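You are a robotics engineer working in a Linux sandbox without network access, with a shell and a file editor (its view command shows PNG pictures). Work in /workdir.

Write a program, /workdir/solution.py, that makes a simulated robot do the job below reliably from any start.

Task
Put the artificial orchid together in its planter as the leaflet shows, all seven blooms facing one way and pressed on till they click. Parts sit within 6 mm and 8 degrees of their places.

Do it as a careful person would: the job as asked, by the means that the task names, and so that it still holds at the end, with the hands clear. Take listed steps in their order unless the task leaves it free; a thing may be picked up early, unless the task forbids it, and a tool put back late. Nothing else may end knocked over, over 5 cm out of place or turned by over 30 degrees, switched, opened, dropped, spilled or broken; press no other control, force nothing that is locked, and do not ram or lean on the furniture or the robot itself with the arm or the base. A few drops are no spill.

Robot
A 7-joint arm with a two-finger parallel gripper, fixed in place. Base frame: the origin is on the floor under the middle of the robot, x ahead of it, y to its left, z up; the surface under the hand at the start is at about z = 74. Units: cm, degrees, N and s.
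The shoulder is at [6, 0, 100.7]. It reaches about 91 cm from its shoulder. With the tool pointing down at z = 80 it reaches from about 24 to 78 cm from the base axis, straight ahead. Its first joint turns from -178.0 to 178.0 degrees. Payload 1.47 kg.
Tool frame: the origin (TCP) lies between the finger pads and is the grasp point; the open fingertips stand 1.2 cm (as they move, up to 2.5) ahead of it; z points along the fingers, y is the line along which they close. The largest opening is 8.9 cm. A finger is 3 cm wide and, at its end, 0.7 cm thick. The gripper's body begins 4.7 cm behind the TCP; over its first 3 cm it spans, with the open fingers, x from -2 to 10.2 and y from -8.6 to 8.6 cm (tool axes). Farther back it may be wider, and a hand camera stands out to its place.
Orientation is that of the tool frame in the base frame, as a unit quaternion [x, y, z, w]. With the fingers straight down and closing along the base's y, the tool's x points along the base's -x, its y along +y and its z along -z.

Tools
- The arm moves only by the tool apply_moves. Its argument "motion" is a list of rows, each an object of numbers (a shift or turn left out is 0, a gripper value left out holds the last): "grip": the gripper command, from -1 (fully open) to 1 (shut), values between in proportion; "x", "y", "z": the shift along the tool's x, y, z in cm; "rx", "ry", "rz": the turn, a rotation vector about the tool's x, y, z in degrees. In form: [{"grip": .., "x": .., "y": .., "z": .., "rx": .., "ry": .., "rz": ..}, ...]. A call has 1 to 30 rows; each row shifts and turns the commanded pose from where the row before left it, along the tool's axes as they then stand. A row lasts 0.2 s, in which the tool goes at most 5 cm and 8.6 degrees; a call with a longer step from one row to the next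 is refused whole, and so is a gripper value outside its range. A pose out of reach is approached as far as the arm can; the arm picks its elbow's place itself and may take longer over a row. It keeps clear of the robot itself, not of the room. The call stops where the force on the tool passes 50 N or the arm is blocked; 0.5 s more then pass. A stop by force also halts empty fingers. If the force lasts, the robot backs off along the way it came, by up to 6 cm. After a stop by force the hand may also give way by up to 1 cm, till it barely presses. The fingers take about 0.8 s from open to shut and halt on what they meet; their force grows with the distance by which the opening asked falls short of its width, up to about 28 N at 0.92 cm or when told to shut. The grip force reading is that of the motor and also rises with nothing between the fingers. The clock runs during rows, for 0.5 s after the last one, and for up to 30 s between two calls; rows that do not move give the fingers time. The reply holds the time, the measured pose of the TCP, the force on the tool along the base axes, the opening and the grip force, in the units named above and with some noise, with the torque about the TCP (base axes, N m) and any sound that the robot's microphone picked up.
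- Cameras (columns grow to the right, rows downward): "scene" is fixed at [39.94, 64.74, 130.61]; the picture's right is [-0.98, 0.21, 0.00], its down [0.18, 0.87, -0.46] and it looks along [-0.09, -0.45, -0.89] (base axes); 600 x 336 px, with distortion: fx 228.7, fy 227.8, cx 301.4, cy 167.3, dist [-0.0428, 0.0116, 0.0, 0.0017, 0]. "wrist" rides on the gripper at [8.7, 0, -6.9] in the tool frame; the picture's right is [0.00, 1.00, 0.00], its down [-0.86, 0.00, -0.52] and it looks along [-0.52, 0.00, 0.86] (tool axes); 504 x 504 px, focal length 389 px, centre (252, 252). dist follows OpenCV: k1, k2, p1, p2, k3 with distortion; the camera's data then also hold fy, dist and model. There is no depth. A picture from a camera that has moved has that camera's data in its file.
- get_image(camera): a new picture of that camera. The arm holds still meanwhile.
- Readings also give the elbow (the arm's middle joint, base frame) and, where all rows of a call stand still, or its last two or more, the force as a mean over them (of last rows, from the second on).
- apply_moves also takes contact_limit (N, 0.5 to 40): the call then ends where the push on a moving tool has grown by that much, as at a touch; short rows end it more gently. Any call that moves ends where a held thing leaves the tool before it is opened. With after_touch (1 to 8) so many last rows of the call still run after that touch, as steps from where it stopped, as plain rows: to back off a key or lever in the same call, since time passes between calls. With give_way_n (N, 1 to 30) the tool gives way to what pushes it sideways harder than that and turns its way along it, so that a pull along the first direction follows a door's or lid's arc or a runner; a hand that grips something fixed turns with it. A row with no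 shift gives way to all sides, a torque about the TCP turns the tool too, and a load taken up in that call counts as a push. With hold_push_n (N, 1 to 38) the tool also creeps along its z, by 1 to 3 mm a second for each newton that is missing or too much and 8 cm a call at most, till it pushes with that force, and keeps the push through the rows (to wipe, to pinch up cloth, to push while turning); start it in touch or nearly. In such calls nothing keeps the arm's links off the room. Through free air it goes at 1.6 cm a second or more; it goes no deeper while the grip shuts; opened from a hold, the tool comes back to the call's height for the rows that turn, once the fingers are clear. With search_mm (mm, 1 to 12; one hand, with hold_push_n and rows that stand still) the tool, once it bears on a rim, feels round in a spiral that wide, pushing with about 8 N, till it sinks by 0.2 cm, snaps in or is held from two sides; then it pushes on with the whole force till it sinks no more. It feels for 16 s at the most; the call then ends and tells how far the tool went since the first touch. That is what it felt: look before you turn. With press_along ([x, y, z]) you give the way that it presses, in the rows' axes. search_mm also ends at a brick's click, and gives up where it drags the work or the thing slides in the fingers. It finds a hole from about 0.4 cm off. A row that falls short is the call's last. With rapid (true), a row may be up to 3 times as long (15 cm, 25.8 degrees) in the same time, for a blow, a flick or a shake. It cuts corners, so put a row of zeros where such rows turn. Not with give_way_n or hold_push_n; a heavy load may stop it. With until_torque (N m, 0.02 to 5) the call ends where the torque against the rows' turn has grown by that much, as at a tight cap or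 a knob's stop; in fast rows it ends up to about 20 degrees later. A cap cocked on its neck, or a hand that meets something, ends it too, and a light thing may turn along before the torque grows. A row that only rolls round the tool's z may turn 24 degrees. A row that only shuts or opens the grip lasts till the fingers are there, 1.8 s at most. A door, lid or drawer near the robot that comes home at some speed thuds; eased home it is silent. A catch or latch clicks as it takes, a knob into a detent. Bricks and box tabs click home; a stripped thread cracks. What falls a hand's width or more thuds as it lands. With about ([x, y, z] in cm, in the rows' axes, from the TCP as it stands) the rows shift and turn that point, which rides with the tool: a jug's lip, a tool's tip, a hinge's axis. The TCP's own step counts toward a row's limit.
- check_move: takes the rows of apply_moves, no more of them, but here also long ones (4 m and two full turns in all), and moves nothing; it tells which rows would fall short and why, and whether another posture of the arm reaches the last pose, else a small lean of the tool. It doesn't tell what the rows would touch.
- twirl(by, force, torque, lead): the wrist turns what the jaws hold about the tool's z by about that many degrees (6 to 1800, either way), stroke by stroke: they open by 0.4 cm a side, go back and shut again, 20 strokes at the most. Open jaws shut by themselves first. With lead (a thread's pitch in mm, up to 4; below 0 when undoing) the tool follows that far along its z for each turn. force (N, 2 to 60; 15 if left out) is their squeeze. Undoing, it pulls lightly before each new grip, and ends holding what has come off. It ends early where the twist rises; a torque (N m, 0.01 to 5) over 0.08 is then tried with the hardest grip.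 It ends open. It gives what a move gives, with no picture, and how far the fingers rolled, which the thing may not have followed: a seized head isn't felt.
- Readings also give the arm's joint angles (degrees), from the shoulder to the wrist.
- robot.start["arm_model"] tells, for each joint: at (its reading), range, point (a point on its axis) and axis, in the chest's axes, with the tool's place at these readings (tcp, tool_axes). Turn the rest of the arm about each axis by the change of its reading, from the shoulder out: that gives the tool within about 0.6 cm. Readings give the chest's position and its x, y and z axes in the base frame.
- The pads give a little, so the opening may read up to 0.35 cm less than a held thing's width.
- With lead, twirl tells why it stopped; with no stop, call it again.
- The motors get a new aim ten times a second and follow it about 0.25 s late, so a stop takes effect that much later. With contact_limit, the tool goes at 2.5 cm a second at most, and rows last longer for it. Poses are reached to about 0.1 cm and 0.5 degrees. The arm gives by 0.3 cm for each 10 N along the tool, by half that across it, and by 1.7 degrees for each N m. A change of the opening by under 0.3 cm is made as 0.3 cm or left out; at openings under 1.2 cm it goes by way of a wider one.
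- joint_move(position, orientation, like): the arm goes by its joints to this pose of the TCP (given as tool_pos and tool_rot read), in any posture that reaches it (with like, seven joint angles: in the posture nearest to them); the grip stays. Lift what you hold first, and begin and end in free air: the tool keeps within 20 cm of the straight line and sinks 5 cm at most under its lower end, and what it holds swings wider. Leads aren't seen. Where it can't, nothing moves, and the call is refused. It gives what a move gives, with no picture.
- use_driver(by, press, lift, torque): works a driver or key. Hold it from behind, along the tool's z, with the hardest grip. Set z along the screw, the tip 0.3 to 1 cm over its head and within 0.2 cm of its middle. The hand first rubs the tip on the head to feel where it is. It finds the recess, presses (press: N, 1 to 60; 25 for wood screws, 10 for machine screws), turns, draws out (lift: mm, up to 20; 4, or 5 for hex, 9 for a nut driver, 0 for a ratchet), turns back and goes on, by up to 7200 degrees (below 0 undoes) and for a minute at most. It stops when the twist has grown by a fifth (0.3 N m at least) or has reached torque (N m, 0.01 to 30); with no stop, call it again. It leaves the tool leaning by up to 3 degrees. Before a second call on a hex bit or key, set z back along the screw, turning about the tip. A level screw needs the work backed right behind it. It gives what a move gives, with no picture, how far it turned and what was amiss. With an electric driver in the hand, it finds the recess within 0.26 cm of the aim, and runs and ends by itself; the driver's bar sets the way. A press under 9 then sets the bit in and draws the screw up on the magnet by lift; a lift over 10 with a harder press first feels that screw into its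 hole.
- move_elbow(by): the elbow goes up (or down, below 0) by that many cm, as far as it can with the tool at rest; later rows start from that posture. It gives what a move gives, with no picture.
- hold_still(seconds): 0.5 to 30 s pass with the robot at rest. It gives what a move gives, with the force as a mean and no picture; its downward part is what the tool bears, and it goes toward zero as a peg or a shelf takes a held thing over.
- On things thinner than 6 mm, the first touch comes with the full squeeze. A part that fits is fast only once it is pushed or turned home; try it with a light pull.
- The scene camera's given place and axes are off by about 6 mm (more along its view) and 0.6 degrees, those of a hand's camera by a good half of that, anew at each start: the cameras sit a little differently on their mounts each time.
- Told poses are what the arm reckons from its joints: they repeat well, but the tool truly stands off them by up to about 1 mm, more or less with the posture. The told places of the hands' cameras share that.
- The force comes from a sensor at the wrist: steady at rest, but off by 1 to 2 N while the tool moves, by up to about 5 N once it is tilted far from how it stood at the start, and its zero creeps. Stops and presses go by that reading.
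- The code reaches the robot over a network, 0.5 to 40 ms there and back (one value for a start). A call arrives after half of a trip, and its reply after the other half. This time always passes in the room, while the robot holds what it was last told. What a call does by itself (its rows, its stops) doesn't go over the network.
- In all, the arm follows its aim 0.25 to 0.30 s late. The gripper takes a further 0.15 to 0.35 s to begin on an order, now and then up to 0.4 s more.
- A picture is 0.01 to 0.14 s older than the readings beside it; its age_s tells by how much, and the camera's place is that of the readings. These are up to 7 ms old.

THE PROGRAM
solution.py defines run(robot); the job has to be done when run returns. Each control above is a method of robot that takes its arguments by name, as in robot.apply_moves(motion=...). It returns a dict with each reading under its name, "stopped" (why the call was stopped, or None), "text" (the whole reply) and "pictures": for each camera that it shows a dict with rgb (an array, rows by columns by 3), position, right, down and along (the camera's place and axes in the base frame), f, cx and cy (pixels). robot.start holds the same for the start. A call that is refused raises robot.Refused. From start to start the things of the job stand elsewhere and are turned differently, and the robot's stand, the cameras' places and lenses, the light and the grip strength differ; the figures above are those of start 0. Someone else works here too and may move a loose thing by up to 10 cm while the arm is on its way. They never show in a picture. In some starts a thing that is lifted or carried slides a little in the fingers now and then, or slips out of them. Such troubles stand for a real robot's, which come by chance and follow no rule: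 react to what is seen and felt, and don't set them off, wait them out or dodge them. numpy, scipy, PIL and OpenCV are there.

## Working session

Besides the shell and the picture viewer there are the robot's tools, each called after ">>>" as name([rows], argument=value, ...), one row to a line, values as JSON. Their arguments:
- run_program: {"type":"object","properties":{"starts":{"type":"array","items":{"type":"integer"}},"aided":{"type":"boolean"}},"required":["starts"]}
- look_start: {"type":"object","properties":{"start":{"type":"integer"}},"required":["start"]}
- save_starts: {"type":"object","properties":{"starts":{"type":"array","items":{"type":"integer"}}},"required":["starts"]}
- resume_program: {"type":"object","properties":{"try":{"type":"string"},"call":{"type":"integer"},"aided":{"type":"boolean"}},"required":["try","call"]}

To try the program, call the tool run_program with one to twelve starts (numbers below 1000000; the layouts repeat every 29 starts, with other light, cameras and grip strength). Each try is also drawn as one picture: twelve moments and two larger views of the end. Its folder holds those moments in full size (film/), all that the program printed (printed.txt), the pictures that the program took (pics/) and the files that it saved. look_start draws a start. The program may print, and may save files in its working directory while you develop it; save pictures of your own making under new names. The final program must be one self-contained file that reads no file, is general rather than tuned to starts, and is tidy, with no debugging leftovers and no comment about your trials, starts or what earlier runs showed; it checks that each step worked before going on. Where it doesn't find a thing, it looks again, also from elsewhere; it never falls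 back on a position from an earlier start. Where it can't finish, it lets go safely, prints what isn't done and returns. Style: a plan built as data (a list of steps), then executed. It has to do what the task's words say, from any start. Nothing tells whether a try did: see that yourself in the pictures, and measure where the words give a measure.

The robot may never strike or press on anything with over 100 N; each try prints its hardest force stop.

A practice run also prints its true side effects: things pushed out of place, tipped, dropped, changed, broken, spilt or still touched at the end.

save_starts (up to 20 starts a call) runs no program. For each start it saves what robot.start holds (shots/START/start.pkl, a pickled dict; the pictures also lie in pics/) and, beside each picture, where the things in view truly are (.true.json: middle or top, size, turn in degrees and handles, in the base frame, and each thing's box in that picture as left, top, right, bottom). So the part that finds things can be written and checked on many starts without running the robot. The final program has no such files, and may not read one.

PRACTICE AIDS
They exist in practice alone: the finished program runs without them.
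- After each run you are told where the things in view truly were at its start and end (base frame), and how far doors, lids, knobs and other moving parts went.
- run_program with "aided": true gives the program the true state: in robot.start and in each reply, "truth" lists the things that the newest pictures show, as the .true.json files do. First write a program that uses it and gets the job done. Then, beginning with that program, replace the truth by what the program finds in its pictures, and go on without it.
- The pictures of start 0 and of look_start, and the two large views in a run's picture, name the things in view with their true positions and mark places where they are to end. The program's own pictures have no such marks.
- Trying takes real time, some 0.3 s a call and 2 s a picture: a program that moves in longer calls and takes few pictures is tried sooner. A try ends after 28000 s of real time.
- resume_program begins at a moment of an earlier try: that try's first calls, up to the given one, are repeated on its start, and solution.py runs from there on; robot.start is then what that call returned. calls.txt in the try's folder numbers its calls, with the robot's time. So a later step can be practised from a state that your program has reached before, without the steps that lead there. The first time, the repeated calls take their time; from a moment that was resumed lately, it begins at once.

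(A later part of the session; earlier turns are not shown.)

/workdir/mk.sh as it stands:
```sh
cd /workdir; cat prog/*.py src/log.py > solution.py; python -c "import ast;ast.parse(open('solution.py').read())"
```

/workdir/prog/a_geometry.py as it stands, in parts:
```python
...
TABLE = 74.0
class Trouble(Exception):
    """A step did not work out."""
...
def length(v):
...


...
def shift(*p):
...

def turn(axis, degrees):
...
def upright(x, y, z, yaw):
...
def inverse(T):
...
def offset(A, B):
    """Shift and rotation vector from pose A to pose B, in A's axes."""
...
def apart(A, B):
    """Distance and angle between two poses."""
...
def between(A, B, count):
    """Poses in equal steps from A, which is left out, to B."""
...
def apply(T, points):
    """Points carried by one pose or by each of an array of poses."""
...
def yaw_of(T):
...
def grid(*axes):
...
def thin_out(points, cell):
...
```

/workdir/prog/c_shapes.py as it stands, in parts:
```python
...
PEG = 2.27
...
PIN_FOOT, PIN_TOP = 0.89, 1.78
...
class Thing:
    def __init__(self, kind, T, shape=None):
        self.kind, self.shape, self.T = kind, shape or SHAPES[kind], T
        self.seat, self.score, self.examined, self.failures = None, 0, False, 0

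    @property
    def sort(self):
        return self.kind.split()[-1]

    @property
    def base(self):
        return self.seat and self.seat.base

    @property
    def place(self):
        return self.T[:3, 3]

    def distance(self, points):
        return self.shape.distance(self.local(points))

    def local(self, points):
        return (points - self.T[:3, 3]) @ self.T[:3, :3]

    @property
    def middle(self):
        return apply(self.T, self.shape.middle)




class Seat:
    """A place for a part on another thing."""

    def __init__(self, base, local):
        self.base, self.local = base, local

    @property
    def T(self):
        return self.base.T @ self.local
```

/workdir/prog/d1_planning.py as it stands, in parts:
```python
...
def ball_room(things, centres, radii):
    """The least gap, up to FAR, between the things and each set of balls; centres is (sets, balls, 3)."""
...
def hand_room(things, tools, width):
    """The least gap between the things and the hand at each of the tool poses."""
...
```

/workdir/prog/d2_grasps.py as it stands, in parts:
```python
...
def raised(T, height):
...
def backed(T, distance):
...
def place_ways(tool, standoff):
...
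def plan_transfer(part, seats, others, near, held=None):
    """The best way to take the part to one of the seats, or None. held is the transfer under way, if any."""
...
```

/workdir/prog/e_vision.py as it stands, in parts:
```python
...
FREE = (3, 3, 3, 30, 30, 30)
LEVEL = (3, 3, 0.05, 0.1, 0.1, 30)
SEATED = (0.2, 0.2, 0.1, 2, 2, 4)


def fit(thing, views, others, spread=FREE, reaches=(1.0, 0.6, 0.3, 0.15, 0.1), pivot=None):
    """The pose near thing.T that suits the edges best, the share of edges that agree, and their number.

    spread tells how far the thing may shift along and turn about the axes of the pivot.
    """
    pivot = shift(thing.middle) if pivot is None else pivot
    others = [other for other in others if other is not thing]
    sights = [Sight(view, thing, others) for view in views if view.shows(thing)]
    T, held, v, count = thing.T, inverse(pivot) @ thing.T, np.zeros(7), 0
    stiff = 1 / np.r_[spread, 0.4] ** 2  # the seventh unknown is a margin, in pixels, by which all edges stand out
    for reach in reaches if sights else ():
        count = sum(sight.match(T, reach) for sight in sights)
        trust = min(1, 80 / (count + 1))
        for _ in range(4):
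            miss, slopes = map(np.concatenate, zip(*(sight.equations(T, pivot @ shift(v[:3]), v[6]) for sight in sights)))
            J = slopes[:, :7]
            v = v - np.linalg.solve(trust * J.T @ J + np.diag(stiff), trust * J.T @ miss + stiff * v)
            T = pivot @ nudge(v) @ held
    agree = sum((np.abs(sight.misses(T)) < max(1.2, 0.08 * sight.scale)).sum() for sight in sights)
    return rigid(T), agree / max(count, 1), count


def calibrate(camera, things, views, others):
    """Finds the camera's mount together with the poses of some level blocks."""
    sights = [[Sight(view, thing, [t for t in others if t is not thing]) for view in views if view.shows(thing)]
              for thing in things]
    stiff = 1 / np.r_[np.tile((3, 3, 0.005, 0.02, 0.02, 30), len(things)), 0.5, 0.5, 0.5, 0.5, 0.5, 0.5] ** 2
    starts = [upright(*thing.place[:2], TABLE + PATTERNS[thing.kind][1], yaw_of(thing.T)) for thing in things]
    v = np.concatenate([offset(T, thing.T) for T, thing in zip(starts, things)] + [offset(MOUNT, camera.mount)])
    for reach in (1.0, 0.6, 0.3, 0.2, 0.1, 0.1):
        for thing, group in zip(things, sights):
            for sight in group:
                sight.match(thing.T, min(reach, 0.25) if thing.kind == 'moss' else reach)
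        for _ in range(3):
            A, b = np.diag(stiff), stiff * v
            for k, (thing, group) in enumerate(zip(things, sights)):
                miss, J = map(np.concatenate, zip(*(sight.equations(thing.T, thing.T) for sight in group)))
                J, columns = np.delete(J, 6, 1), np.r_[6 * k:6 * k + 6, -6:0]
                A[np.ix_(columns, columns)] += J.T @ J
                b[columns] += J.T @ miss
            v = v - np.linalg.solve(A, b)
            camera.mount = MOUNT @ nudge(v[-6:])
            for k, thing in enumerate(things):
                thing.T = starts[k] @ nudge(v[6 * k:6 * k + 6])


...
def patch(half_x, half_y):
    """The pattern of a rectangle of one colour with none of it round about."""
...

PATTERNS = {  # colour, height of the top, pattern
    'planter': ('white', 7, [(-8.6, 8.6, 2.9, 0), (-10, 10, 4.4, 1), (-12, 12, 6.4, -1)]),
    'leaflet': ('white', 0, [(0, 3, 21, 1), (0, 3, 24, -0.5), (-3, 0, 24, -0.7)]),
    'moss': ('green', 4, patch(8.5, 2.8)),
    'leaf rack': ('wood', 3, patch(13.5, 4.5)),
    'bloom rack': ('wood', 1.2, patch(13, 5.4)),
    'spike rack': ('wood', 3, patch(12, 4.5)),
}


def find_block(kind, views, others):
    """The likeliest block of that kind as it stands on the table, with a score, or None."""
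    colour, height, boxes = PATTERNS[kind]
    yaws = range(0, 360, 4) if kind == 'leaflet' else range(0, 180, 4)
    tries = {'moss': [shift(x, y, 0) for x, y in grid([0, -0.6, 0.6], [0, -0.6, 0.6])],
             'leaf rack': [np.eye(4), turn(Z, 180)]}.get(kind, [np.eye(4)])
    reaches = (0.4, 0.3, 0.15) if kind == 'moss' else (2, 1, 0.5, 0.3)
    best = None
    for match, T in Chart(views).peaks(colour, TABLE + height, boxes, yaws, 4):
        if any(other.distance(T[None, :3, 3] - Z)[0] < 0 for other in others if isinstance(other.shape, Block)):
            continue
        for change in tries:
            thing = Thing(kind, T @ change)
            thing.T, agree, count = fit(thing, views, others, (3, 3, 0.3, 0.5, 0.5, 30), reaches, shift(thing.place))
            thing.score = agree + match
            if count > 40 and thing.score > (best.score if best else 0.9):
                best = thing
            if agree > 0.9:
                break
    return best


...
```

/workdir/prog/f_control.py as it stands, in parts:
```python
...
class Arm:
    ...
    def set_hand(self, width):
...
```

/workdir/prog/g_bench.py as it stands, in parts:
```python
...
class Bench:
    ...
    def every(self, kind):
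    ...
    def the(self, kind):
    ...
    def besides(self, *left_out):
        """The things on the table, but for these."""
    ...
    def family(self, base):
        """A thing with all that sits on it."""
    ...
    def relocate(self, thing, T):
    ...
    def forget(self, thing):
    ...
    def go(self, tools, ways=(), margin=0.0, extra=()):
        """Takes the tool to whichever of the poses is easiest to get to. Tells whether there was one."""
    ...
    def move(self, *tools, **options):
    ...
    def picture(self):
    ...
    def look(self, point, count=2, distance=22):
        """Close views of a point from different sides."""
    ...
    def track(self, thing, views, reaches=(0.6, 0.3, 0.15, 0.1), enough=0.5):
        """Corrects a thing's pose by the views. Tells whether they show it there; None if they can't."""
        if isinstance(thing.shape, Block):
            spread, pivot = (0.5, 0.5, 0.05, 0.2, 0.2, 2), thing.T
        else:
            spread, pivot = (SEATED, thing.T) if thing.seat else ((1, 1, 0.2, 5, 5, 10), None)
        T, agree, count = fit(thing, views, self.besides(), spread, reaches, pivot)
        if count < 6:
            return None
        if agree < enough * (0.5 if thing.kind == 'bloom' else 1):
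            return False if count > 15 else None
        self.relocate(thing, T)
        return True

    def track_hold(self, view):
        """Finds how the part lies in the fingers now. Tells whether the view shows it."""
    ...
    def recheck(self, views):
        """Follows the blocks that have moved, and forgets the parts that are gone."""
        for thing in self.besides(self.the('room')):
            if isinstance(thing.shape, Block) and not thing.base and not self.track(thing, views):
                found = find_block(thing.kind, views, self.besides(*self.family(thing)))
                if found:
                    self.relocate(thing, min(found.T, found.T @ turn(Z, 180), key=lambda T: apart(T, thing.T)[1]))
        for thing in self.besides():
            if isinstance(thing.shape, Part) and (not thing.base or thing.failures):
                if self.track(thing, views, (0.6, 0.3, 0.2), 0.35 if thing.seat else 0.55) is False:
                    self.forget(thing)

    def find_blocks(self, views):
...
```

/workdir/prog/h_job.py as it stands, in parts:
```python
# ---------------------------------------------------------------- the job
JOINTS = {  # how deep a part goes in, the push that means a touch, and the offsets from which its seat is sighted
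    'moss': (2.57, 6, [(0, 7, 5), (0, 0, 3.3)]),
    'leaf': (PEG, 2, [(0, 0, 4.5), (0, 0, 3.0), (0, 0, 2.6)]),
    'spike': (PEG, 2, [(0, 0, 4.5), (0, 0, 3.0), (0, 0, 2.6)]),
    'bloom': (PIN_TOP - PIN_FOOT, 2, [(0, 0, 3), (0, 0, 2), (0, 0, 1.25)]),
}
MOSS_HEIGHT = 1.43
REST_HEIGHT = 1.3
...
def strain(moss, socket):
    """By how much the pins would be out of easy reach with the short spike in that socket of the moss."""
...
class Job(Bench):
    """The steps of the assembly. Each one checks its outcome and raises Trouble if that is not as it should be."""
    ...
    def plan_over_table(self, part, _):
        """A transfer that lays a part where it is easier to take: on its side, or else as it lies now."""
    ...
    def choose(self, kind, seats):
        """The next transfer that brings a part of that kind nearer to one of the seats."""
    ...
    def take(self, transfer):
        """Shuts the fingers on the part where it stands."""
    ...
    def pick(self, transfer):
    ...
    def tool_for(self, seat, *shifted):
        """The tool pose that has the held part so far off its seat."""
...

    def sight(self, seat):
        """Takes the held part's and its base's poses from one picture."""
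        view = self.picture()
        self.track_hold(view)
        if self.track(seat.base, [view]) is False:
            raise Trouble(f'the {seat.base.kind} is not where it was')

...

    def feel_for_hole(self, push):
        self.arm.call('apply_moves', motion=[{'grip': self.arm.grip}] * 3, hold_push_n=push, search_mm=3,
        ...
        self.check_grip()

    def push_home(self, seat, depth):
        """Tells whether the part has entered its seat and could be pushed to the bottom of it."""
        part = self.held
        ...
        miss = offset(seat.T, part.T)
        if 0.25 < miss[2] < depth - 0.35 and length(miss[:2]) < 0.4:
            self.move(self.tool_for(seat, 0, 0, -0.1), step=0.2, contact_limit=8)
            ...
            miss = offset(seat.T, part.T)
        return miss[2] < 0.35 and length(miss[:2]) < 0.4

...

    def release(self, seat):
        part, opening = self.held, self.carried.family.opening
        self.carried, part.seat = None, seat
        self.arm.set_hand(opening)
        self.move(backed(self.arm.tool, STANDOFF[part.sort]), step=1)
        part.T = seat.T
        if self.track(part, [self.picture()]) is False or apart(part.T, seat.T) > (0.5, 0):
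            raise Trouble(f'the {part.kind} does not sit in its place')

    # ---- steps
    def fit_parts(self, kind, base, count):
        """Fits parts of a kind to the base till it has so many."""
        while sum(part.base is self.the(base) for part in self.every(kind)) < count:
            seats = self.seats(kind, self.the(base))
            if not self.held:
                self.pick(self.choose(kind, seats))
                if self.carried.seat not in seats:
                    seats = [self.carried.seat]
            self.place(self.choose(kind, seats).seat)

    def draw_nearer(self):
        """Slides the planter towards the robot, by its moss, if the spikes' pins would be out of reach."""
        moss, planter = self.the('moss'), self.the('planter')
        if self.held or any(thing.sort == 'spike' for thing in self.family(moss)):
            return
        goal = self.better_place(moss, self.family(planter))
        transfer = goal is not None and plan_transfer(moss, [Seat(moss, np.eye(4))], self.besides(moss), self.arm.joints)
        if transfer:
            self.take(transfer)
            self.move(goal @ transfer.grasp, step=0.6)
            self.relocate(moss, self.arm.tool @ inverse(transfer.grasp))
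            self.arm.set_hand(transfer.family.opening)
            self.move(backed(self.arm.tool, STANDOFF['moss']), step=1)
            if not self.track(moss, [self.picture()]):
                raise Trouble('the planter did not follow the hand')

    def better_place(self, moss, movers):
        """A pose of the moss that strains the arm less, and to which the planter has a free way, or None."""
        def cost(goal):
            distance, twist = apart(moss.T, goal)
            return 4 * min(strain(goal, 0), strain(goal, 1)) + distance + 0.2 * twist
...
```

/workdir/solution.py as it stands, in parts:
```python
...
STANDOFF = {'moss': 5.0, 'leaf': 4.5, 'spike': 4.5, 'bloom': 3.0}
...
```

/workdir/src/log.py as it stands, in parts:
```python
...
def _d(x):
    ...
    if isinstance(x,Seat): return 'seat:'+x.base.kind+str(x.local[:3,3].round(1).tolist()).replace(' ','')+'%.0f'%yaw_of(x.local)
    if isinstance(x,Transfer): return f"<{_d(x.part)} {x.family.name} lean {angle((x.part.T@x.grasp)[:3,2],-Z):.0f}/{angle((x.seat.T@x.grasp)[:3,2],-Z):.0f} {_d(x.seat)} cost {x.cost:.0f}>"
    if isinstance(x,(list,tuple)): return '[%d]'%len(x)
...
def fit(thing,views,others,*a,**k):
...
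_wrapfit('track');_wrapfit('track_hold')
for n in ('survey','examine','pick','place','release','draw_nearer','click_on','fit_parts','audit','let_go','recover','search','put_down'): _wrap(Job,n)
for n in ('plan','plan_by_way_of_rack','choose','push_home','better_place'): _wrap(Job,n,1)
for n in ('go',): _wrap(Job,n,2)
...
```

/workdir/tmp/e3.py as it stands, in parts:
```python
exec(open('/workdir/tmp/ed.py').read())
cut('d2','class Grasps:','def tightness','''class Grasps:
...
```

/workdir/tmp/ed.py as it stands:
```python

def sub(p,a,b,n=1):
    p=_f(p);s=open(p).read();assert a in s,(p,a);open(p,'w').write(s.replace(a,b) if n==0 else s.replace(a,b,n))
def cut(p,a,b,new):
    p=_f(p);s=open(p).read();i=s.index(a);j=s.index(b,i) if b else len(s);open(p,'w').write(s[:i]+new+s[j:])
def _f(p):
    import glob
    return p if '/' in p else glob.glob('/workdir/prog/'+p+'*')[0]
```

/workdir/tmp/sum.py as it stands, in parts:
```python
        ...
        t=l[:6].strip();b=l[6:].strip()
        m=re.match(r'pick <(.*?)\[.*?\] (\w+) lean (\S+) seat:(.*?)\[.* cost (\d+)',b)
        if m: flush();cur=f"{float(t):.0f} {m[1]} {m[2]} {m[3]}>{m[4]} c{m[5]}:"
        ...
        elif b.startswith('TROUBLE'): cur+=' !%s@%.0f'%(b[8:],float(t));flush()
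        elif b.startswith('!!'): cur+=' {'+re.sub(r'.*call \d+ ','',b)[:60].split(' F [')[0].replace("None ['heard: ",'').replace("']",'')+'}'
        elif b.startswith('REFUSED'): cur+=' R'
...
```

```bash
cd /workdir && cat > tmp/e4.py <<'E'
exec(open('/workdir/tmp/ed.py').read())
# ---- anchored fits
sub('e_','''LEVEL = (3, 3, 0.05, 0.1, 0.1, 30)
''','''LEVEL = (0.5, 0.5, 0.08, 0.25, 0.25, 2)
LYING = (1, 1, 0.2, 5, 5, 10)
''')
sub('e_','''0.15, 0.1), pivot=None):''','''0.15, 0.1), pivot=None, prior=None):''')
sub('e_','''    spread tells how far the thing may shift along and turn about the axes of the pivot.''','''    spread tells how far the thing may shift and turn from the prior pose, along and about the pivot's axes.''')
sub('e_','''    T, held, v, count = thing.T, inverse(pivot) @ thing.T, np.zeros(7), 0
''','''    held = inverse(pivot) @ (thing.T if prior is None else prior)
    T, v, count = thing.T, np.r_[offset(pivot, thing.T @ inverse(held)), 0], 0
''')
cut('c_','''    @property
    def middle(self):
        return apply(self.T, self.shape.middle)''','class Seat','''    @property
    def middle(self):
        return apply(self.T, self.shape.middle)

    @property
    def nominal(self):
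        """The pose that it would have if it stood quite true on its seat or on the table."""
        if isinstance(self.shape, Part):
            return self.seat.T if self.seat else self.T
        z = self.base.nominal[2, 3] + self.seat.local[2, 3] if self.seat else TABLE + HEIGHTS[self.kind]
        return upright(*self.place[:2], z, yaw_of(self.T))


''')
sub('c_','BOARD = ',"HEIGHTS = {'planter': 7, 'moss': 4, 'leaf rack': 3, 'spike rack': 3, 'bloom rack': 1.2, 'leaflet': 0}\nBOARD = ")
cut('e_','PATTERNS = {','def find_block','''PATTERNS = {
    'planter': ('white', [(-8.6, 8.6, 2.9, 0), (-10, 10, 4.4, 1), (-12, 12, 6.4, -1)]),
    'leaflet': ('white', [(0, 3, 21, 1), (0, 3, 24, -0.5), (-3, 0, 24, -0.7)]),
    'moss': ('green', patch(8.5, 2.8)),
    'leaf rack': ('wood', patch(13.5, 4.5)),
    'bloom rack': ('wood', patch(13, 5.4)),
    'spike rack': ('wood', patch(12, 4.5)),
}


''')
sub('e_','colour, height, boxes = PATTERNS[kind]','colour, boxes = PATTERNS[kind]')
sub('e_','TABLE + height, boxes','TABLE + HEIGHTS[kind], boxes')
sub('e_','starts = [upright(*thing.place[:2], TABLE + PATTERNS[thing.kind][1], yaw_of(thing.T)) for thing in things]','starts = [thing.nominal for thing in things]')
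cut('g_','''        if isinstance(thing.shape, Block):
            spread, pivot''','        if count < 6','''        spread = LEVEL if isinstance(thing.shape, Block) else SEATED if thing.seat else LYING
        pivot = shift(thing.middle) if spread is LYING else thing.nominal
        T, agree, count = fit(thing, views, self.besides(), spread, reaches, pivot, thing.nominal)
''')
sub('g_','''                if self.track(thing, views, (0.6, 0.3, 0.2), 0.35 if thing.seat else 0.55) is False:
                    self.forget(thing)
''','''                if self.track(thing, views, (0.6, 0.3, 0.2), 0.35 if thing.seat else 0.55) is False:
                    self.forget(thing)
''')
# ---- job
cut('h_','JOINTS = {','MOSS_HEIGHT','''JOINTS = {  # how deep a part goes in, the push that means a touch, and the offsets from which its seat is sighted
    'moss': (2.57, 6, [(0, 7, 5), (0, 0, 5), (0, 0, 3.3)]),
    'leaf': (PEG, 2, [(0, 0, 4.5), (0, 0, 8), (0, 0, 2.6)]),
    'spike': (PEG, 2, [(0, 0, 4.5), (0, 0, 8), (0, 0, 2.6)]),
    'bloom': (PIN_TOP - PIN_FOOT, 2, [(0, 0, 3), (0, 0, 7), (0, 0, 1.25)]),
}
''')
cut('h_','    def sight(self','    def feel_for_hole','''    def sight(self, seat, offsets):
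        """Follows the held part and its base in pictures taken with the part at each of the offsets."""
        views = []
        for away in offsets:
            self.move(self.tool_for(seat, *away), step=1.5)
            views.append(self.picture())
            self.track_hold(views[-1])
            if self.track(seat.base, views) is False:
                raise Trouble(f'the {seat.base.kind} is not where it was')

    def place(self, seat):
        """Brings the held part over its seat, sets it in and lets go."""
        part = self.held
        depth, touch, offsets = JOINTS[part.sort]
        ways = place_ways(self.tool_for(seat, 0, 0, 0), STANDOFF[part.sort])[1]
        x, y, z = offsets[0]
        if not self.go([self.tool_for(seat, x, side * y, z) for side in ((1, -1) if y else (1,))], ways):
            raise Trouble(f'the arm cannot bring the {part.kind} to its place')
        self.sight(seat, [offset(seat.T, part.T)[:3]] + offsets[1:])
        for _ in range(4):
            self.move(self.tool_for(seat, 0, 0, offsets[-1][2] - 0.1), step=0.3)
            self.move(self.tool_for(seat, 0, 0, -0.1), step=0.3, contact_limit=touch)
            if offset(seat.T, part.T)[2] > depth - 0.35:
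                self.feel_for_hole(touch)
            if self.push_home(seat, depth):
                return self.release(seat)
            self.move(raised(self.arm.tool, offsets[1][2] - offset(seat.T, part.T)[2]), step=0.7)
            self.sight(seat, offsets[1:])
        self.move(self.tool_for(seat, *offsets[1]), step=1)
        raise Trouble(f'the {part.kind} does not go into its place')

    def lay_down(self, seat):
        """Lowers the held part to the table as far as the fingers allow, and lets go."""
        part, tool = self.held, self.tool_for(seat, 0, 0, 0)
        start, ways = place_ways(tool, STANDOFF[part.sort])
        if not self.go([start], ways):
            raise Trouble(f'the arm cannot lay the {part.kind} down')
        drop = min(REST_HEIGHT, hand_room(self.besides(), tool[None], self.carried.family.opening)[0] - 0.25)
        self.move(raised(tool, -drop), step=0.5, contact_limit=3)
        part.T = raised(part.T, TABLE - apply(part.T, part.shape.hull)[:, 2].min())
        self.let_go()

    def let_go(self):
        transfer, self.carried = self.carried, None
        self.arm.set_hand(transfer.family.opening)
        self.move(backed(self.arm.tool, STANDOFF[transfer.part.sort]), step=1)

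''')
sub('h_','return miss[2] < 0.35 and length(miss[:2]) < 0.4','return miss[2] < 0.6 and length(miss[:2]) < 0.7')
sub('h_','if 0.25 < miss[2] < depth - 0.35 and length(miss[:2]) < 0.4:','if 0.25 < miss[2] < depth - 0.35 and length(miss[:2]) < 0.7:')
cut('h_','    def release(self',None,'''    def release(self, seat):
        part = self.held
        self.let_go()
        part.seat, part.T = seat, seat.T
        if self.track(part, [self.picture()]) is False or not part.sits_true:
            part.failures += 1
            raise Trouble(f'the {part.kind} does not sit in its place')

    # ---- steps
    def fitted(self, kind, base):
        return [part for part in self.every(kind) if part.base and part.base.kind == base]

    def fit_parts(self, kind, base, count):
        """Fits parts of a kind to the base till it has so many."""
        for _ in range(4 * count):
            if len(self.fitted(kind, base)) >= count:
                return
            seats = self.seats(kind, self.the(base))
            if not self.held:
                self.pick(self.choose(kind, seats))
            seat = self.choose(kind, seats).seat
            if seat.base.kind == 'room':
                self.lay_down(seat)
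            else:
                self.place(seat)
        raise Trouble(f'no grip brings the {kind} to its place')

    def draw_nearer(self):
        """Slides the planter towards the robot, by its moss, if the spikes' pins would be out of reach."""
        moss, planter = self.the('moss'), self.the('planter')
        if self.held or min(strain(moss.T, 0), strain(moss.T, 1)) < 1 or len(self.family(moss)) > 5:
            return
        transfer = plan_transfer(moss, [Seat(moss, np.eye(4))], self.besides(moss), self.arm.joints)
        goal = self.better_place(transfer, self.family(planter)) if transfer else None
        if goal is not None:
            self.take(transfer)
            self.move(goal @ transfer.grasp, step=0.6)
            self.relocate(moss, self.arm.tool @ inverse(transfer.grasp))
            self.arm.set_hand(transfer.family.opening)
            self.move(backed(self.arm.tool, STANDOFF['moss']), step=1)
            if not self.track(moss, [self.picture()]):
                raise Trouble('the planter did not follow the hand')

    def better_place(self, transfer, movers):
        """A pose of the moss that strains the arm less, and to which planter and hand have a free way, or None."""
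        def cost(goal):
            distance, twist = apart(moss.T, goal)
            return 4 * min(strain(goal, 0), strain(goal, 1)) + distance + 0.2 * twist
        moss, others = transfer.part, self.besides(self.the('room'), *movers)
        points = thin_out(np.concatenate([moss.local(apply(thing.T, thing.shape.skin)) for thing in movers]), 1.0)
        goals = [shift(x, y, 0) @ moss.T @ turn(Z, yaw * math.hypot(x, y))
                 for x, y, yaw in grid(range(-24, 25, 2), range(-24, 25, 2), (0, -1, 1))]
        for goal in sorted(goals, key=cost):
            if cost(goal) > cost(moss.T) - 5:
                return None
            way = np.array(between(moss.T, goal, 8))
            room = np.minimum(ball_room(others, apply(way, points), np.zeros(len(points))),
                              hand_room(others, way @ transfer.grasp, transfer.family.opening))
            if room.min() > 1.2 and room[-1] > 2.5 and self.ground.find_simplex(goal[:2, 3]) >= 0:
                return goal
        return None

    def inspect(self):
        """Looks the orchid over from all round."""
        moss = self.the('moss')
        views = self.look(moss.place + 10 * Z, 3, 32)
        for part in self.family(moss):
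            if self.track(part, views, enough=0.4) is False or not part.sits_true:
                part.failures += 1
                raise Trouble(f'a {part.kind} does not sit in its place')

    def give_up(self):
        """Lays down what the hand holds, and tells what is not done."""
        with contextlib.suppress(Trouble):
            transfer = self.held and self.plan_over_table(self.held, [])
            if transfer:
                self.lay_down(transfer.seat)
        if self.held:
            self.arm.move(raised(self.arm.tool, TABLE - self.arm.tool[2, 3]), step=1, contact_limit=3)
            self.let_go()
        for step, *arguments in PLAN:
            if step is Job.fit_parts and len(self.fitted(*arguments[:2])) < arguments[2]:
                kind, base, count = arguments
                print(f'Not done: the {base} has {len(self.fitted(kind, base))} of {count} of the part "{kind}".')
        print('The orchid has not passed its last check.')


PLAN = [
    (Job.survey,),
    (Job.fit_parts, 'moss', 'planter', 1),
    (Job.draw_nearer,),
    (Job.fit_parts, 'long leaf', 'moss', 2),
    (Job.fit_parts, 'short leaf', 'moss', 2),
    (Job.draw_nearer,),
    (Job.fit_parts, 'short spike', 'moss', 1),
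    (Job.fit_parts, 'bloom', 'short spike', 3),
    (Job.fit_parts, 'tall spike', 'moss', 1),
    (Job.fit_parts, 'bloom', 'tall spike', 4),
    (Job.inspect,),
]
ROUNDS = 4


def run(robot):
    """Goes through the plan, and after any trouble through it again; steps that are done do nothing."""
    job = Job(robot)
    for _ in range(ROUNDS):
        try:
            for step, *arguments in PLAN:
                step(job, *arguments)
        except (Trouble, robot.Refused) as trouble:
            print(f'Looking again: {trouble}.')
        else:
            print('The orchid is put together.')
            return
    job.give_up()
''')
sub('c_','''        return upright(*self.place[:2], z, yaw_of(self.T))
''','''        return upright(*self.place[:2], z, yaw_of(self.T))

    @property
    def sits_true(self):
        distance, twist = apart(self.T, self.nominal)
        return distance < 0.6 and twist < 9
''')
sub('src/log.py',"'audit','let_go','recover','search','put_down'","'inspect','lay_down','give_up'")
sub('src/log.py',"'plan_by_way_of_rack'","'plan_over_rack','plan_over_table'")
sub('src/log.py',"{x.family.name} lean","{x.family.name}{offset(np.eye(4),x.family.skew)[3]:.0f} lean")
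sub('tmp/sum.py',r"(\w+) lean",r"([\w-]+) lean")
sub('tmp/sum.py',"        elif b.startswith('!!')","        elif b.startswith('!!') and 'it sank' in b: pass\n        elif b.startswith('!!')")
sub('tmp/sum.py',"cur+=' S'+re.sub(r'\\s+',' ',b[b.index('['):]).replace('0.','.')","V=list(map(float,b[b.index('[')+1:-1].split()));cur+=' S(%.2f %.2f %.0f°)'%((V[0]**2+V[1]**2)**.5,V[2],sum(x*x for x in V[3:])**.5)")
E
python tmp/e4.py; sh mk.sh
```

```text
(no output)
```

>>> run_program(starts=[33,35,30,49], aided=true)

```text
start 33: the program ran to its end; ended at 992 s after 591 calls; force stops 0; side effects: none; picture: runs/033_start33/film.png
truly, at the start (base frame, cm): stone planter middle [29.5, 45.7, 77.5], turned -33.0 degrees; moss block middle [30.1, 22.2, 76.0], turned -24.0 degrees; long leaf middle [5.8, 68.4, 75.3], turned -91.0 degrees; long leaf middle [15.4, 77.5, 78.7], turned 138.0 degrees; short leaf middle [32.2, 59.3, 75.2], turned 64.0 degrees; short leaf middle [10.8, 45.6, 75.2], turned 46.0 degrees; short flower spike middle [55.8, 31.7, 82.7], turned -49.0 degrees; tall flower spike middle [59.8, 35.6, 86.7], turned -49.0 degrees; orchid bloom middle [41.7, 34.4, 78.5], turned -44.0 degrees; orchid bloom middle [46.6, 29.7, 78.5], turned -44.0 degrees; orchid bloom middle [51.5, 25.0, 78.5], turned -44.0 degrees; orchid bloom middle [56.4, 20.3, 78.5], turned -44.0 degrees; orchid bloom middle [39.4, 27.2, 78.5], turned -44.0 degrees; orchid bloom middle [44.3, 22.4, 78.5], turned -44.0 degrees; orchid bloom middle [49.3, 17.7, 78.5], turned -44.0 degrees; bloom peg block middle [46.6, 24.8, 75.9], turned -44.0 degrees
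truly, at the end (base frame, cm): stone planter middle [28.4, 45.0, 77.5], turned -41.0 degrees; moss block middle [28.4, 45.1, 81.1], turned -41.0 degrees; long leaf middle [37.5, 36.9, 85.9], turned -41.0 degrees; long leaf middle [18.7, 53.7, 83.8], turned 139.0 degrees; short leaf middle [24.5, 41.3, 84.9], turned -131.0 degrees; short leaf middle [10.4, 49.0, 75.2], turned -107.0 degrees; short flower spike middle [55.8, 31.7, 82.7], turned -49.0 degrees; tall flower spike middle [59.8, 35.6, 86.7], turned -49.0 degrees; orchid bloom middle [41.7, 34.4, 78.5], turned -44.0 degrees; orchid bloom middle [46.6, 29.7, 78.5], turned -44.0 degrees; orchid bloom middle [51.5, 25.0, 78.5], turned -44.0 degrees; orchid bloom middle [56.4, 20.3, 78.5], turned -44.0 degrees; orchid bloom middle [39.4, 27.2, 78.5], turned -44.0 degrees; orchid bloom middle [44.3, 22.4, 78.5], turned -44.0 degrees; orchid bloom middle [49.3, 17.7, 78.5], turned -44.0 degrees; leaf block middle [15.5, 70.8, 75.5], turned -49.0 degrees
Looking again: the short leaf does not go into its place.
Looking again: the short leaf does not go into its place.
Looking again: the short leaf does not go into its place.
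Looking again: the short leaf does not go into its place.
Not done: the moss has 1 of 2 of the part "short leaf".
Not done: the moss has 0 of 1 of the part "short spike".
Not done: the short spike has 0 of 3 of the part "bloom".
Not done: the moss has 0 of 1 of the part "tall spike".
Not done: the tall spike has 0 of 4 of the part "bloom".
The orchid has not passed its last check.

start 35: the program ran to its end; ended at 847 s after 612 calls; force stops 0; side effects: none; picture: runs/033_start35/film.png
truly, at the start (base frame, cm): stone planter middle [47.6, 7.5, 77.5], turned 62.0 degrees; moss block middle [32.8, 9.2, 76.0], turned -97.0 degrees; long leaf middle [67.8, 32.7, 75.3], turned -12.0 degrees; long leaf middle [47.7, 34.2, 78.7], turned 81.0 degrees; short leaf middle [28.3, 43.3, 75.2], turned 104.0 degrees; short leaf middle [31.3, 19.9, 75.2], turned -152.0 degrees; short flower spike middle [50.1, -19.2, 82.7], turned -101.0 degrees; tall flower spike middle [55.7, -19.9, 86.7], turned -101.0 degrees; orchid bloom middle [38.8, -11.5, 78.5], turned -90.0 degrees; orchid bloom middle [38.8, -18.3, 78.5], turned -90.0 degrees; orchid bloom middle [38.9, -25.1, 78.5], turned -90.0 degrees; orchid bloom middle [38.9, -31.9, 78.5], turned -90.0 degrees; orchid bloom middle [32.0, -14.9, 78.5], turned -90.0 degrees; orchid bloom middle [32.1, -21.7, 78.5], turned -90.0 degrees; orchid bloom middle [32.1, -28.5, 78.5], turned -90.0 degrees; bloom peg block middle [35.3, -21.7, 75.9], turned -90.0 degrees
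truly, at the end (base frame, cm): stone planter middle [47.6, 7.5, 77.5], turned 62.0 degrees; moss block middle [47.6, 7.6, 80.4], turned -118.0 degrees; long leaf middle [41.7, -3.6, 84.2], turned -118.0 degrees; long leaf middle [53.4, 18.8, 84.2], turned 62.0 degrees; short leaf middle [59.5, 7.1, 75.2], turned 55.0 degrees; short leaf middle [42.8, 10.2, 84.2], turned 152.0 degrees; short flower spike middle [50.1, -19.2, 82.7], turned -101.0 degrees; tall flower spike middle [55.7, -19.9, 86.7], turned -101.0 degrees; orchid bloom middle [38.8, -11.5, 78.5], turned -90.0 degrees; orchid bloom middle [38.8, -18.3, 78.5], turned -90.0 degrees; orchid bloom middle [38.9, -25.1, 78.5], turned -90.0 degrees; orchid bloom middle [38.9, -31.9, 78.5], turned -90.0 degrees; orchid bloom middle [32.0, -14.9, 78.5], turned -90.0 degrees; orchid bloom middle [32.1, -21.7, 78.5], turned -90.0 degrees; orchid bloom middle [32.1, -28.5, 78.5], turned -90.0 degrees; leaflet middle [73.5, 1.5, 87.3], turned -95.0 degrees
Looking again: the short leaf does not go into its place.
Looking again: the short leaf does not go into its place.
Looking again: the short leaf does not go into its place.
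Looking again: the short leaf does not go into its place.
Not done: the moss has 1 of 2 of the part "short leaf".
Not done: the moss has 0 of 1 of the part "short spike".
Not done: the short spike has 0 of 3 of the part "bloom".
Not done: the moss has 0 of 1 of the part "tall spike".
Not done: the tall spike has 0 of 4 of the part "bloom".
The orchid has not passed its last check.

start 30: the program ran to its end; ended at 1088 s after 825 calls; force stops 0; side effects: none; picture: runs/033_start30/film.png
truly, at the start (base frame, cm): stone planter middle [46.6, 48.7, 77.5], turned 163.0 degrees; moss block middle [32.7, 38.4, 76.0], turned -71.0 degrees; long leaf middle [30.5, 69.6, 78.7], turned 129.0 degrees; long leaf middle [24.8, 64.9, 78.7], turned 129.0 degrees; short leaf middle [20.3, 58.7, 78.8], turned 129.0 degrees; short leaf middle [10.2, 54.0, 75.2], turned -78.0 degrees; short flower spike middle [69.7, 29.2, 82.7], turned -48.0 degrees; tall flower spike middle [73.7, 33.2, 86.7], turned -48.0 degrees; orchid bloom middle [54.8, 28.7, 78.5], turned -61.0 degrees; orchid bloom middle [58.1, 22.7, 78.5], turned -61.0 degrees; orchid bloom middle [61.4, 16.8, 78.5], turned -61.0 degrees; orchid bloom middle [64.7, 10.8, 78.5], turned -61.0 degrees; orchid bloom middle [50.5, 22.4, 78.5], turned -61.0 degrees; orchid bloom middle [53.8, 16.4, 78.5], turned -61.0 degrees; orchid bloom middle [57.1, 10.5, 78.5], turned -61.0 degrees; bloom peg block middle [56.7, 18.0, 75.9], turned -61.0 degrees
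truly, at the end (base frame, cm): stone planter middle [41.7, 46.8, 77.5], turned 163.0 degrees; moss block middle [41.7, 46.9, 80.4], turned -17.0 degrees; long leaf middle [53.7, 43.1, 84.2], turned -17.0 degrees; short flower spike middle [52.2, 43.7, 88.2], turned 163.0 degrees; tall flower spike middle [73.6, 33.2, 86.7], turned -48.0 degrees; orchid bloom middle [54.8, 28.7, 78.5], turned -61.0 degrees; orchid bloom middle [58.1, 22.7, 78.5], turned -61.0 degrees; orchid bloom middle [61.4, 16.8, 78.5], turned -61.0 degrees; orchid bloom middle [64.7, 10.8, 78.5], turned -61.0 degrees; orchid bloom middle [41.2, 32.1, 75.7], turned 175.0 degrees; orchid bloom middle [53.8, 16.4, 78.5], turned -61.0 degrees; orchid bloom middle [57.1, 10.5, 78.5], turned -61.0 degrees; bloom peg block middle [56.7, 18.0, 75.9], turned -61.0 degrees; spike block middle [70.5, 32.5, 75.5], turned -48.0 degrees; leaf block middle [24.7, 59.4, 75.5], turned -51.0 degrees; leaflet middle [59.1, 70.3, 87.3], turned -44.0 degrees
Looking again: the bloom does not go into its place.
Looking again: the bloom does not go into its place.
Looking again: the bloom does not go into its place.
Looking again: the bloom does not go into its place.
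Not done: the short spike has 0 of 3 of the part "bloom".
Not done: the moss has 0 of 1 of the part "tall spike".
Not done: the tall spike has 0 of 4 of the part "bloom".
The orchid has not passed its last check.

start 49: the program ran to its end; ended at 982 s after 742 calls; force stops 0; side effects: none; picture: runs/033_start49/film.png
truly, at the start (base frame, cm): stone planter middle [59.6, 41.4, 77.5], turned -120.0 degrees; moss block middle [46.0, 26.4, 76.0], turned 94.0 degrees; long leaf middle [44.2, 78.2, 75.3], turned -29.0 degrees; long leaf middle [42.5, 57.2, 78.7], turned 140.0 degrees; short leaf middle [36.0, 53.3, 75.2], turned -100.0 degrees; short leaf middle [26.1, 41.0, 75.2], turned 56.0 degrees; short flower spike middle [81.1, 19.8, 82.7], turned -61.0 degrees; tall flower spike middle [85.9, 22.7, 86.7], turned -61.0 degrees; orchid bloom middle [63.2, 20.7, 78.5], turned -51.0 degrees; orchid bloom middle [67.5, 15.5, 78.5], turned -51.0 degrees; orchid bloom middle [71.8, 10.2, 78.5], turned -51.0 degrees; orchid bloom middle [76.1, 5.0, 78.5], turned -51.0 degrees; orchid bloom middle [60.1, 13.8, 78.5], turned -51.0 degrees; orchid bloom middle [64.4, 8.6, 78.5], turned -51.0 degrees; orchid bloom middle [68.7, 3.3, 78.5], turned -51.0 degrees
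truly, at the end (base frame, cm): stone planter middle [46.2, 30.0, 77.5], turned -120.0 degrees; moss block middle [46.2, 30.0, 80.4], turned 60.0 degrees; long leaf middle [52.6, 40.9, 84.2], turned 60.0 degrees; long leaf middle [39.9, 19.0, 84.2], turned -120.0 degrees; short leaf middle [51.0, 27.3, 84.2], turned -30.0 degrees; short leaf middle [41.5, 32.7, 84.2], turned 150.0 degrees; short flower spike middle [51.6, 39.6, 88.2], turned -120.0 degrees; tall flower spike middle [42.1, 22.6, 92.2], turned -120.0 degrees; orchid bloom middle [51.7, 40.4, 97.2], turned -121.0 degrees; orchid bloom middle [38.5, 16.6, 102.6], turned -122.0 degrees; orchid bloom middle [43.8, 25.7, 105.0], turned -122.0 degrees; orchid bloom middle [41.1, 21.1, 105.0], turned -118.0 degrees; orchid bloom middle [54.3, 44.8, 95.3], turned -122.0 degrees; orchid bloom middle [49.0, 35.8, 97.3], turned -118.0 degrees; orchid bloom middle [46.5, 30.4, 103.0], turned -121.0 degrees; bloom peg block middle [67.0, 10.6, 75.9], turned -51.0 degrees
Looking again: the short leaf does not sit in its place.
The orchid is put together.
```

```bash
cd /workdir; python tmp/sum.py 033 | cut -c1-300
```

```text
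== 033_start30
73 moss sides0 0/0>planter c45: w5.6 S(0.07 -0.02 0°) w5.63
129 long leaf edges0 2/0>moss c88: w5.0 t-0.09 S(0.01 -0.03 1°)
175 long leaf edges0 28/30>moss c116: w4.97 t-0.45 S(0.08 -0.04 0°)
239 short leaf edges0 2/0>moss c21: w4.17 t-2.27 f22s(0.03 none) S(0.14 0.03 2°)
309 short leaf faces0 7/72>moss c204: w1.01 t-0.06 S(0.06 0.02 1°)
354 short spike stem0 29/30>moss c271: w0.59 t-2.52 f23s(-0.01 none) S(0.29 0.22 1°)
425 short spike bend0 1/0>moss c10: w0.59 t-0.08 S(0.06 -0.02 0°)
461 bloom cap0 12/15>short spike c58: w1.44 t-0.18 t-0.25 t-0.18 t-0.15 !the bloom does not go into its place@601
 t-0.18 t-0.2 t-0.28 t-0.21 !the bloom does not go into its place@764
 t-0.2 t-0.21 t-0.21 t-0.24 !the bloom does not go into its place@922
 t-0.3 t-0.18 t-0.23 t-0.32 !the bloom does not go into its place@1076
 t-0.02
1087.5  END cpu 106 6
== 033_start33
80 moss sides0 0/0>planter c24: w5.6 S(0.05 0.11 0°)
130 long leaf edges0 58/60>moss c167: w4.96 t-2.29 f6s(-2.3) S(0.07 -0.12 1°)
181 long leaf faces0 14/69>leaf rack c324: w1.08 t-0.14 S(0.06 0.02 0°)
245 long leaf edges0 32/30>moss c69: w4.96 t-0.11 S(0.04 0.02 0°)
315 short leaf faces0 7/72>moss c210: w1.0 t-0.13 S(0.03 0.02 0°)
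364 short leaf faces0 23/57>leaf rack c305: w0.8 t-2.36 f17s(-0.1 none) t-2.32 f17s(-0.09 none) t-2.5 f17s(-0.34 none) t-2.5 f17s(-0.41 none) !the short leaf does not go into its place@517
 t-2.43 f17s(-0.3 none) t-2.29 f17s(-0.03 none) t-2.28 f17s(-0.03 none) t-2.25 f17s(-0.03 none) !the short leaf does not go into its place@675
 t-2.27 f17s(-0.04 none) t-2.25 f17s(-0.04 none) t-2.2 f17s(-0.03 none) t-2.17 f17s(-0.05 none) !the short leaf does not go into its place@832
 t-2.17 f17s(-0.08 none) t-2.12 f17s(-0.04 none) t-3.36 {stopped in row 3: the arm was blocked (hand on something out} f? t-2.26 f17s(-0.24 none) !the short leaf does not go into its place@982
 t-2.63
992.4  END cpu 102 4
== 033_start35
76 moss sides0 0/0>planter c37: w5.59 S(0.02 0.15 0°)
122 long leaf edges0 2/0>moss c11: w4.97 t-2.33 f22s(-0.16 none) S(0.08 0.13 2°)
183 long leaf faces0 9/66>leaf rack c192: w0.88 t-0.17 S(0.07 0.10 1°)
227 long leaf edges0 1/0>moss c11: w4.97 t-2.35 f6s(-2.24) S(0.08 0.06 1°)
296 short leaf faces0 7/72>moss c183: w1.04 t-0.15 S(0.10 0.08 0°)
334 short leaf faces0 11/68>moss c272: w0.88 t-2.24 f17s(-0.33 none) t-2.07 f17s(-0.04 none) t-2.16 f17s(-0.05 none) t-2.17 f17s(-0.04 none) !the short leaf does not go into its place@485
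 t-2.12 f15s(-1.15) t-2.17 f17s(-0.04 none) t-2.11 f17s(-0.06 none) t-1.89 !the short leaf does not go into its place@627
 t-1.57 t-1.57 t-1.4 t-1.45 !the short leaf does not go into its place@730
 t-1.7 t-1.75 t-1.73 t-1.64 !the short leaf does not go into its place@833
 t-1.67
847.1  END cpu 87 4
== 033_start49
84 moss sides0 0/0>planter c73: w5.61 S(0.05 0.08 0°) w5.61
161 long leaf edges0 2/0>moss c63: w4.95 t-0.11 S(0.04 0.00 0°)
209 long leaf faces-20 25/61>moss c427: w0.92 t-2.13 f23s(-0.07 none) S(0.19 0.02 1°)
276 long leaf edges0 2/0>moss c31: w4.95 t-0.11 S(0.01 0.02 0°)
341 short leaf faces0 44/72>moss c177: w0.99 t-0.69 S(0.01 -0.00 0°) <#54 short leaf (0.49, 222)> !the short leaf does not sit in its place@394
426 short leaf edges0 1/0>moss c55: w4.16 t-0.07 S(0.05 -0.02 0°)
471 short leaf faces0 27/66>moss c178: w0.99 R R t-0.59 S(0.01 0.00 0°)
517 short spike stem0 30/30>moss c147: w0.59 t-2.61 f10s(-2.38) S(0.26 0.11 0°)
570 bloom cap0 2/1>short spike c94: w1.45 t-0.22 {snap} S(0.15 -0.19 0°)
626 bloom cap0 2/2>short spike c30: w1.45 t-0.4 {snap} S(0.04 0.10 0°)
673 bloom cap0 2/1>short spike c38: w1.45 t-0.28 {snap} S(0.11 -0.00 0°)
720 tall spike stem0 60/60>moss c158: w0.59 t-2.24 f23s(0.04 none) S(0.53 -0.32 4°)
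786 bloom cap0 3/1>tall spike c48: w1.45 t-0.41 {snap} S(0.15 0.01 0°)
837 bloom cap0 3/2>tall spike c76: w1.45 t-0.3 {snap} S(0.06 -0.04 0°)
881 bloom cap0 3/2>tall spike c66: w1.45 t-0.28 {snap} S(0.07 -0.01 0°)
925 bloom cap0 3/1>tall spike c100: w1.45 t-0.29 {snap} S(0.09 -0.05 0°)
981.9  END cpu 119 14
```

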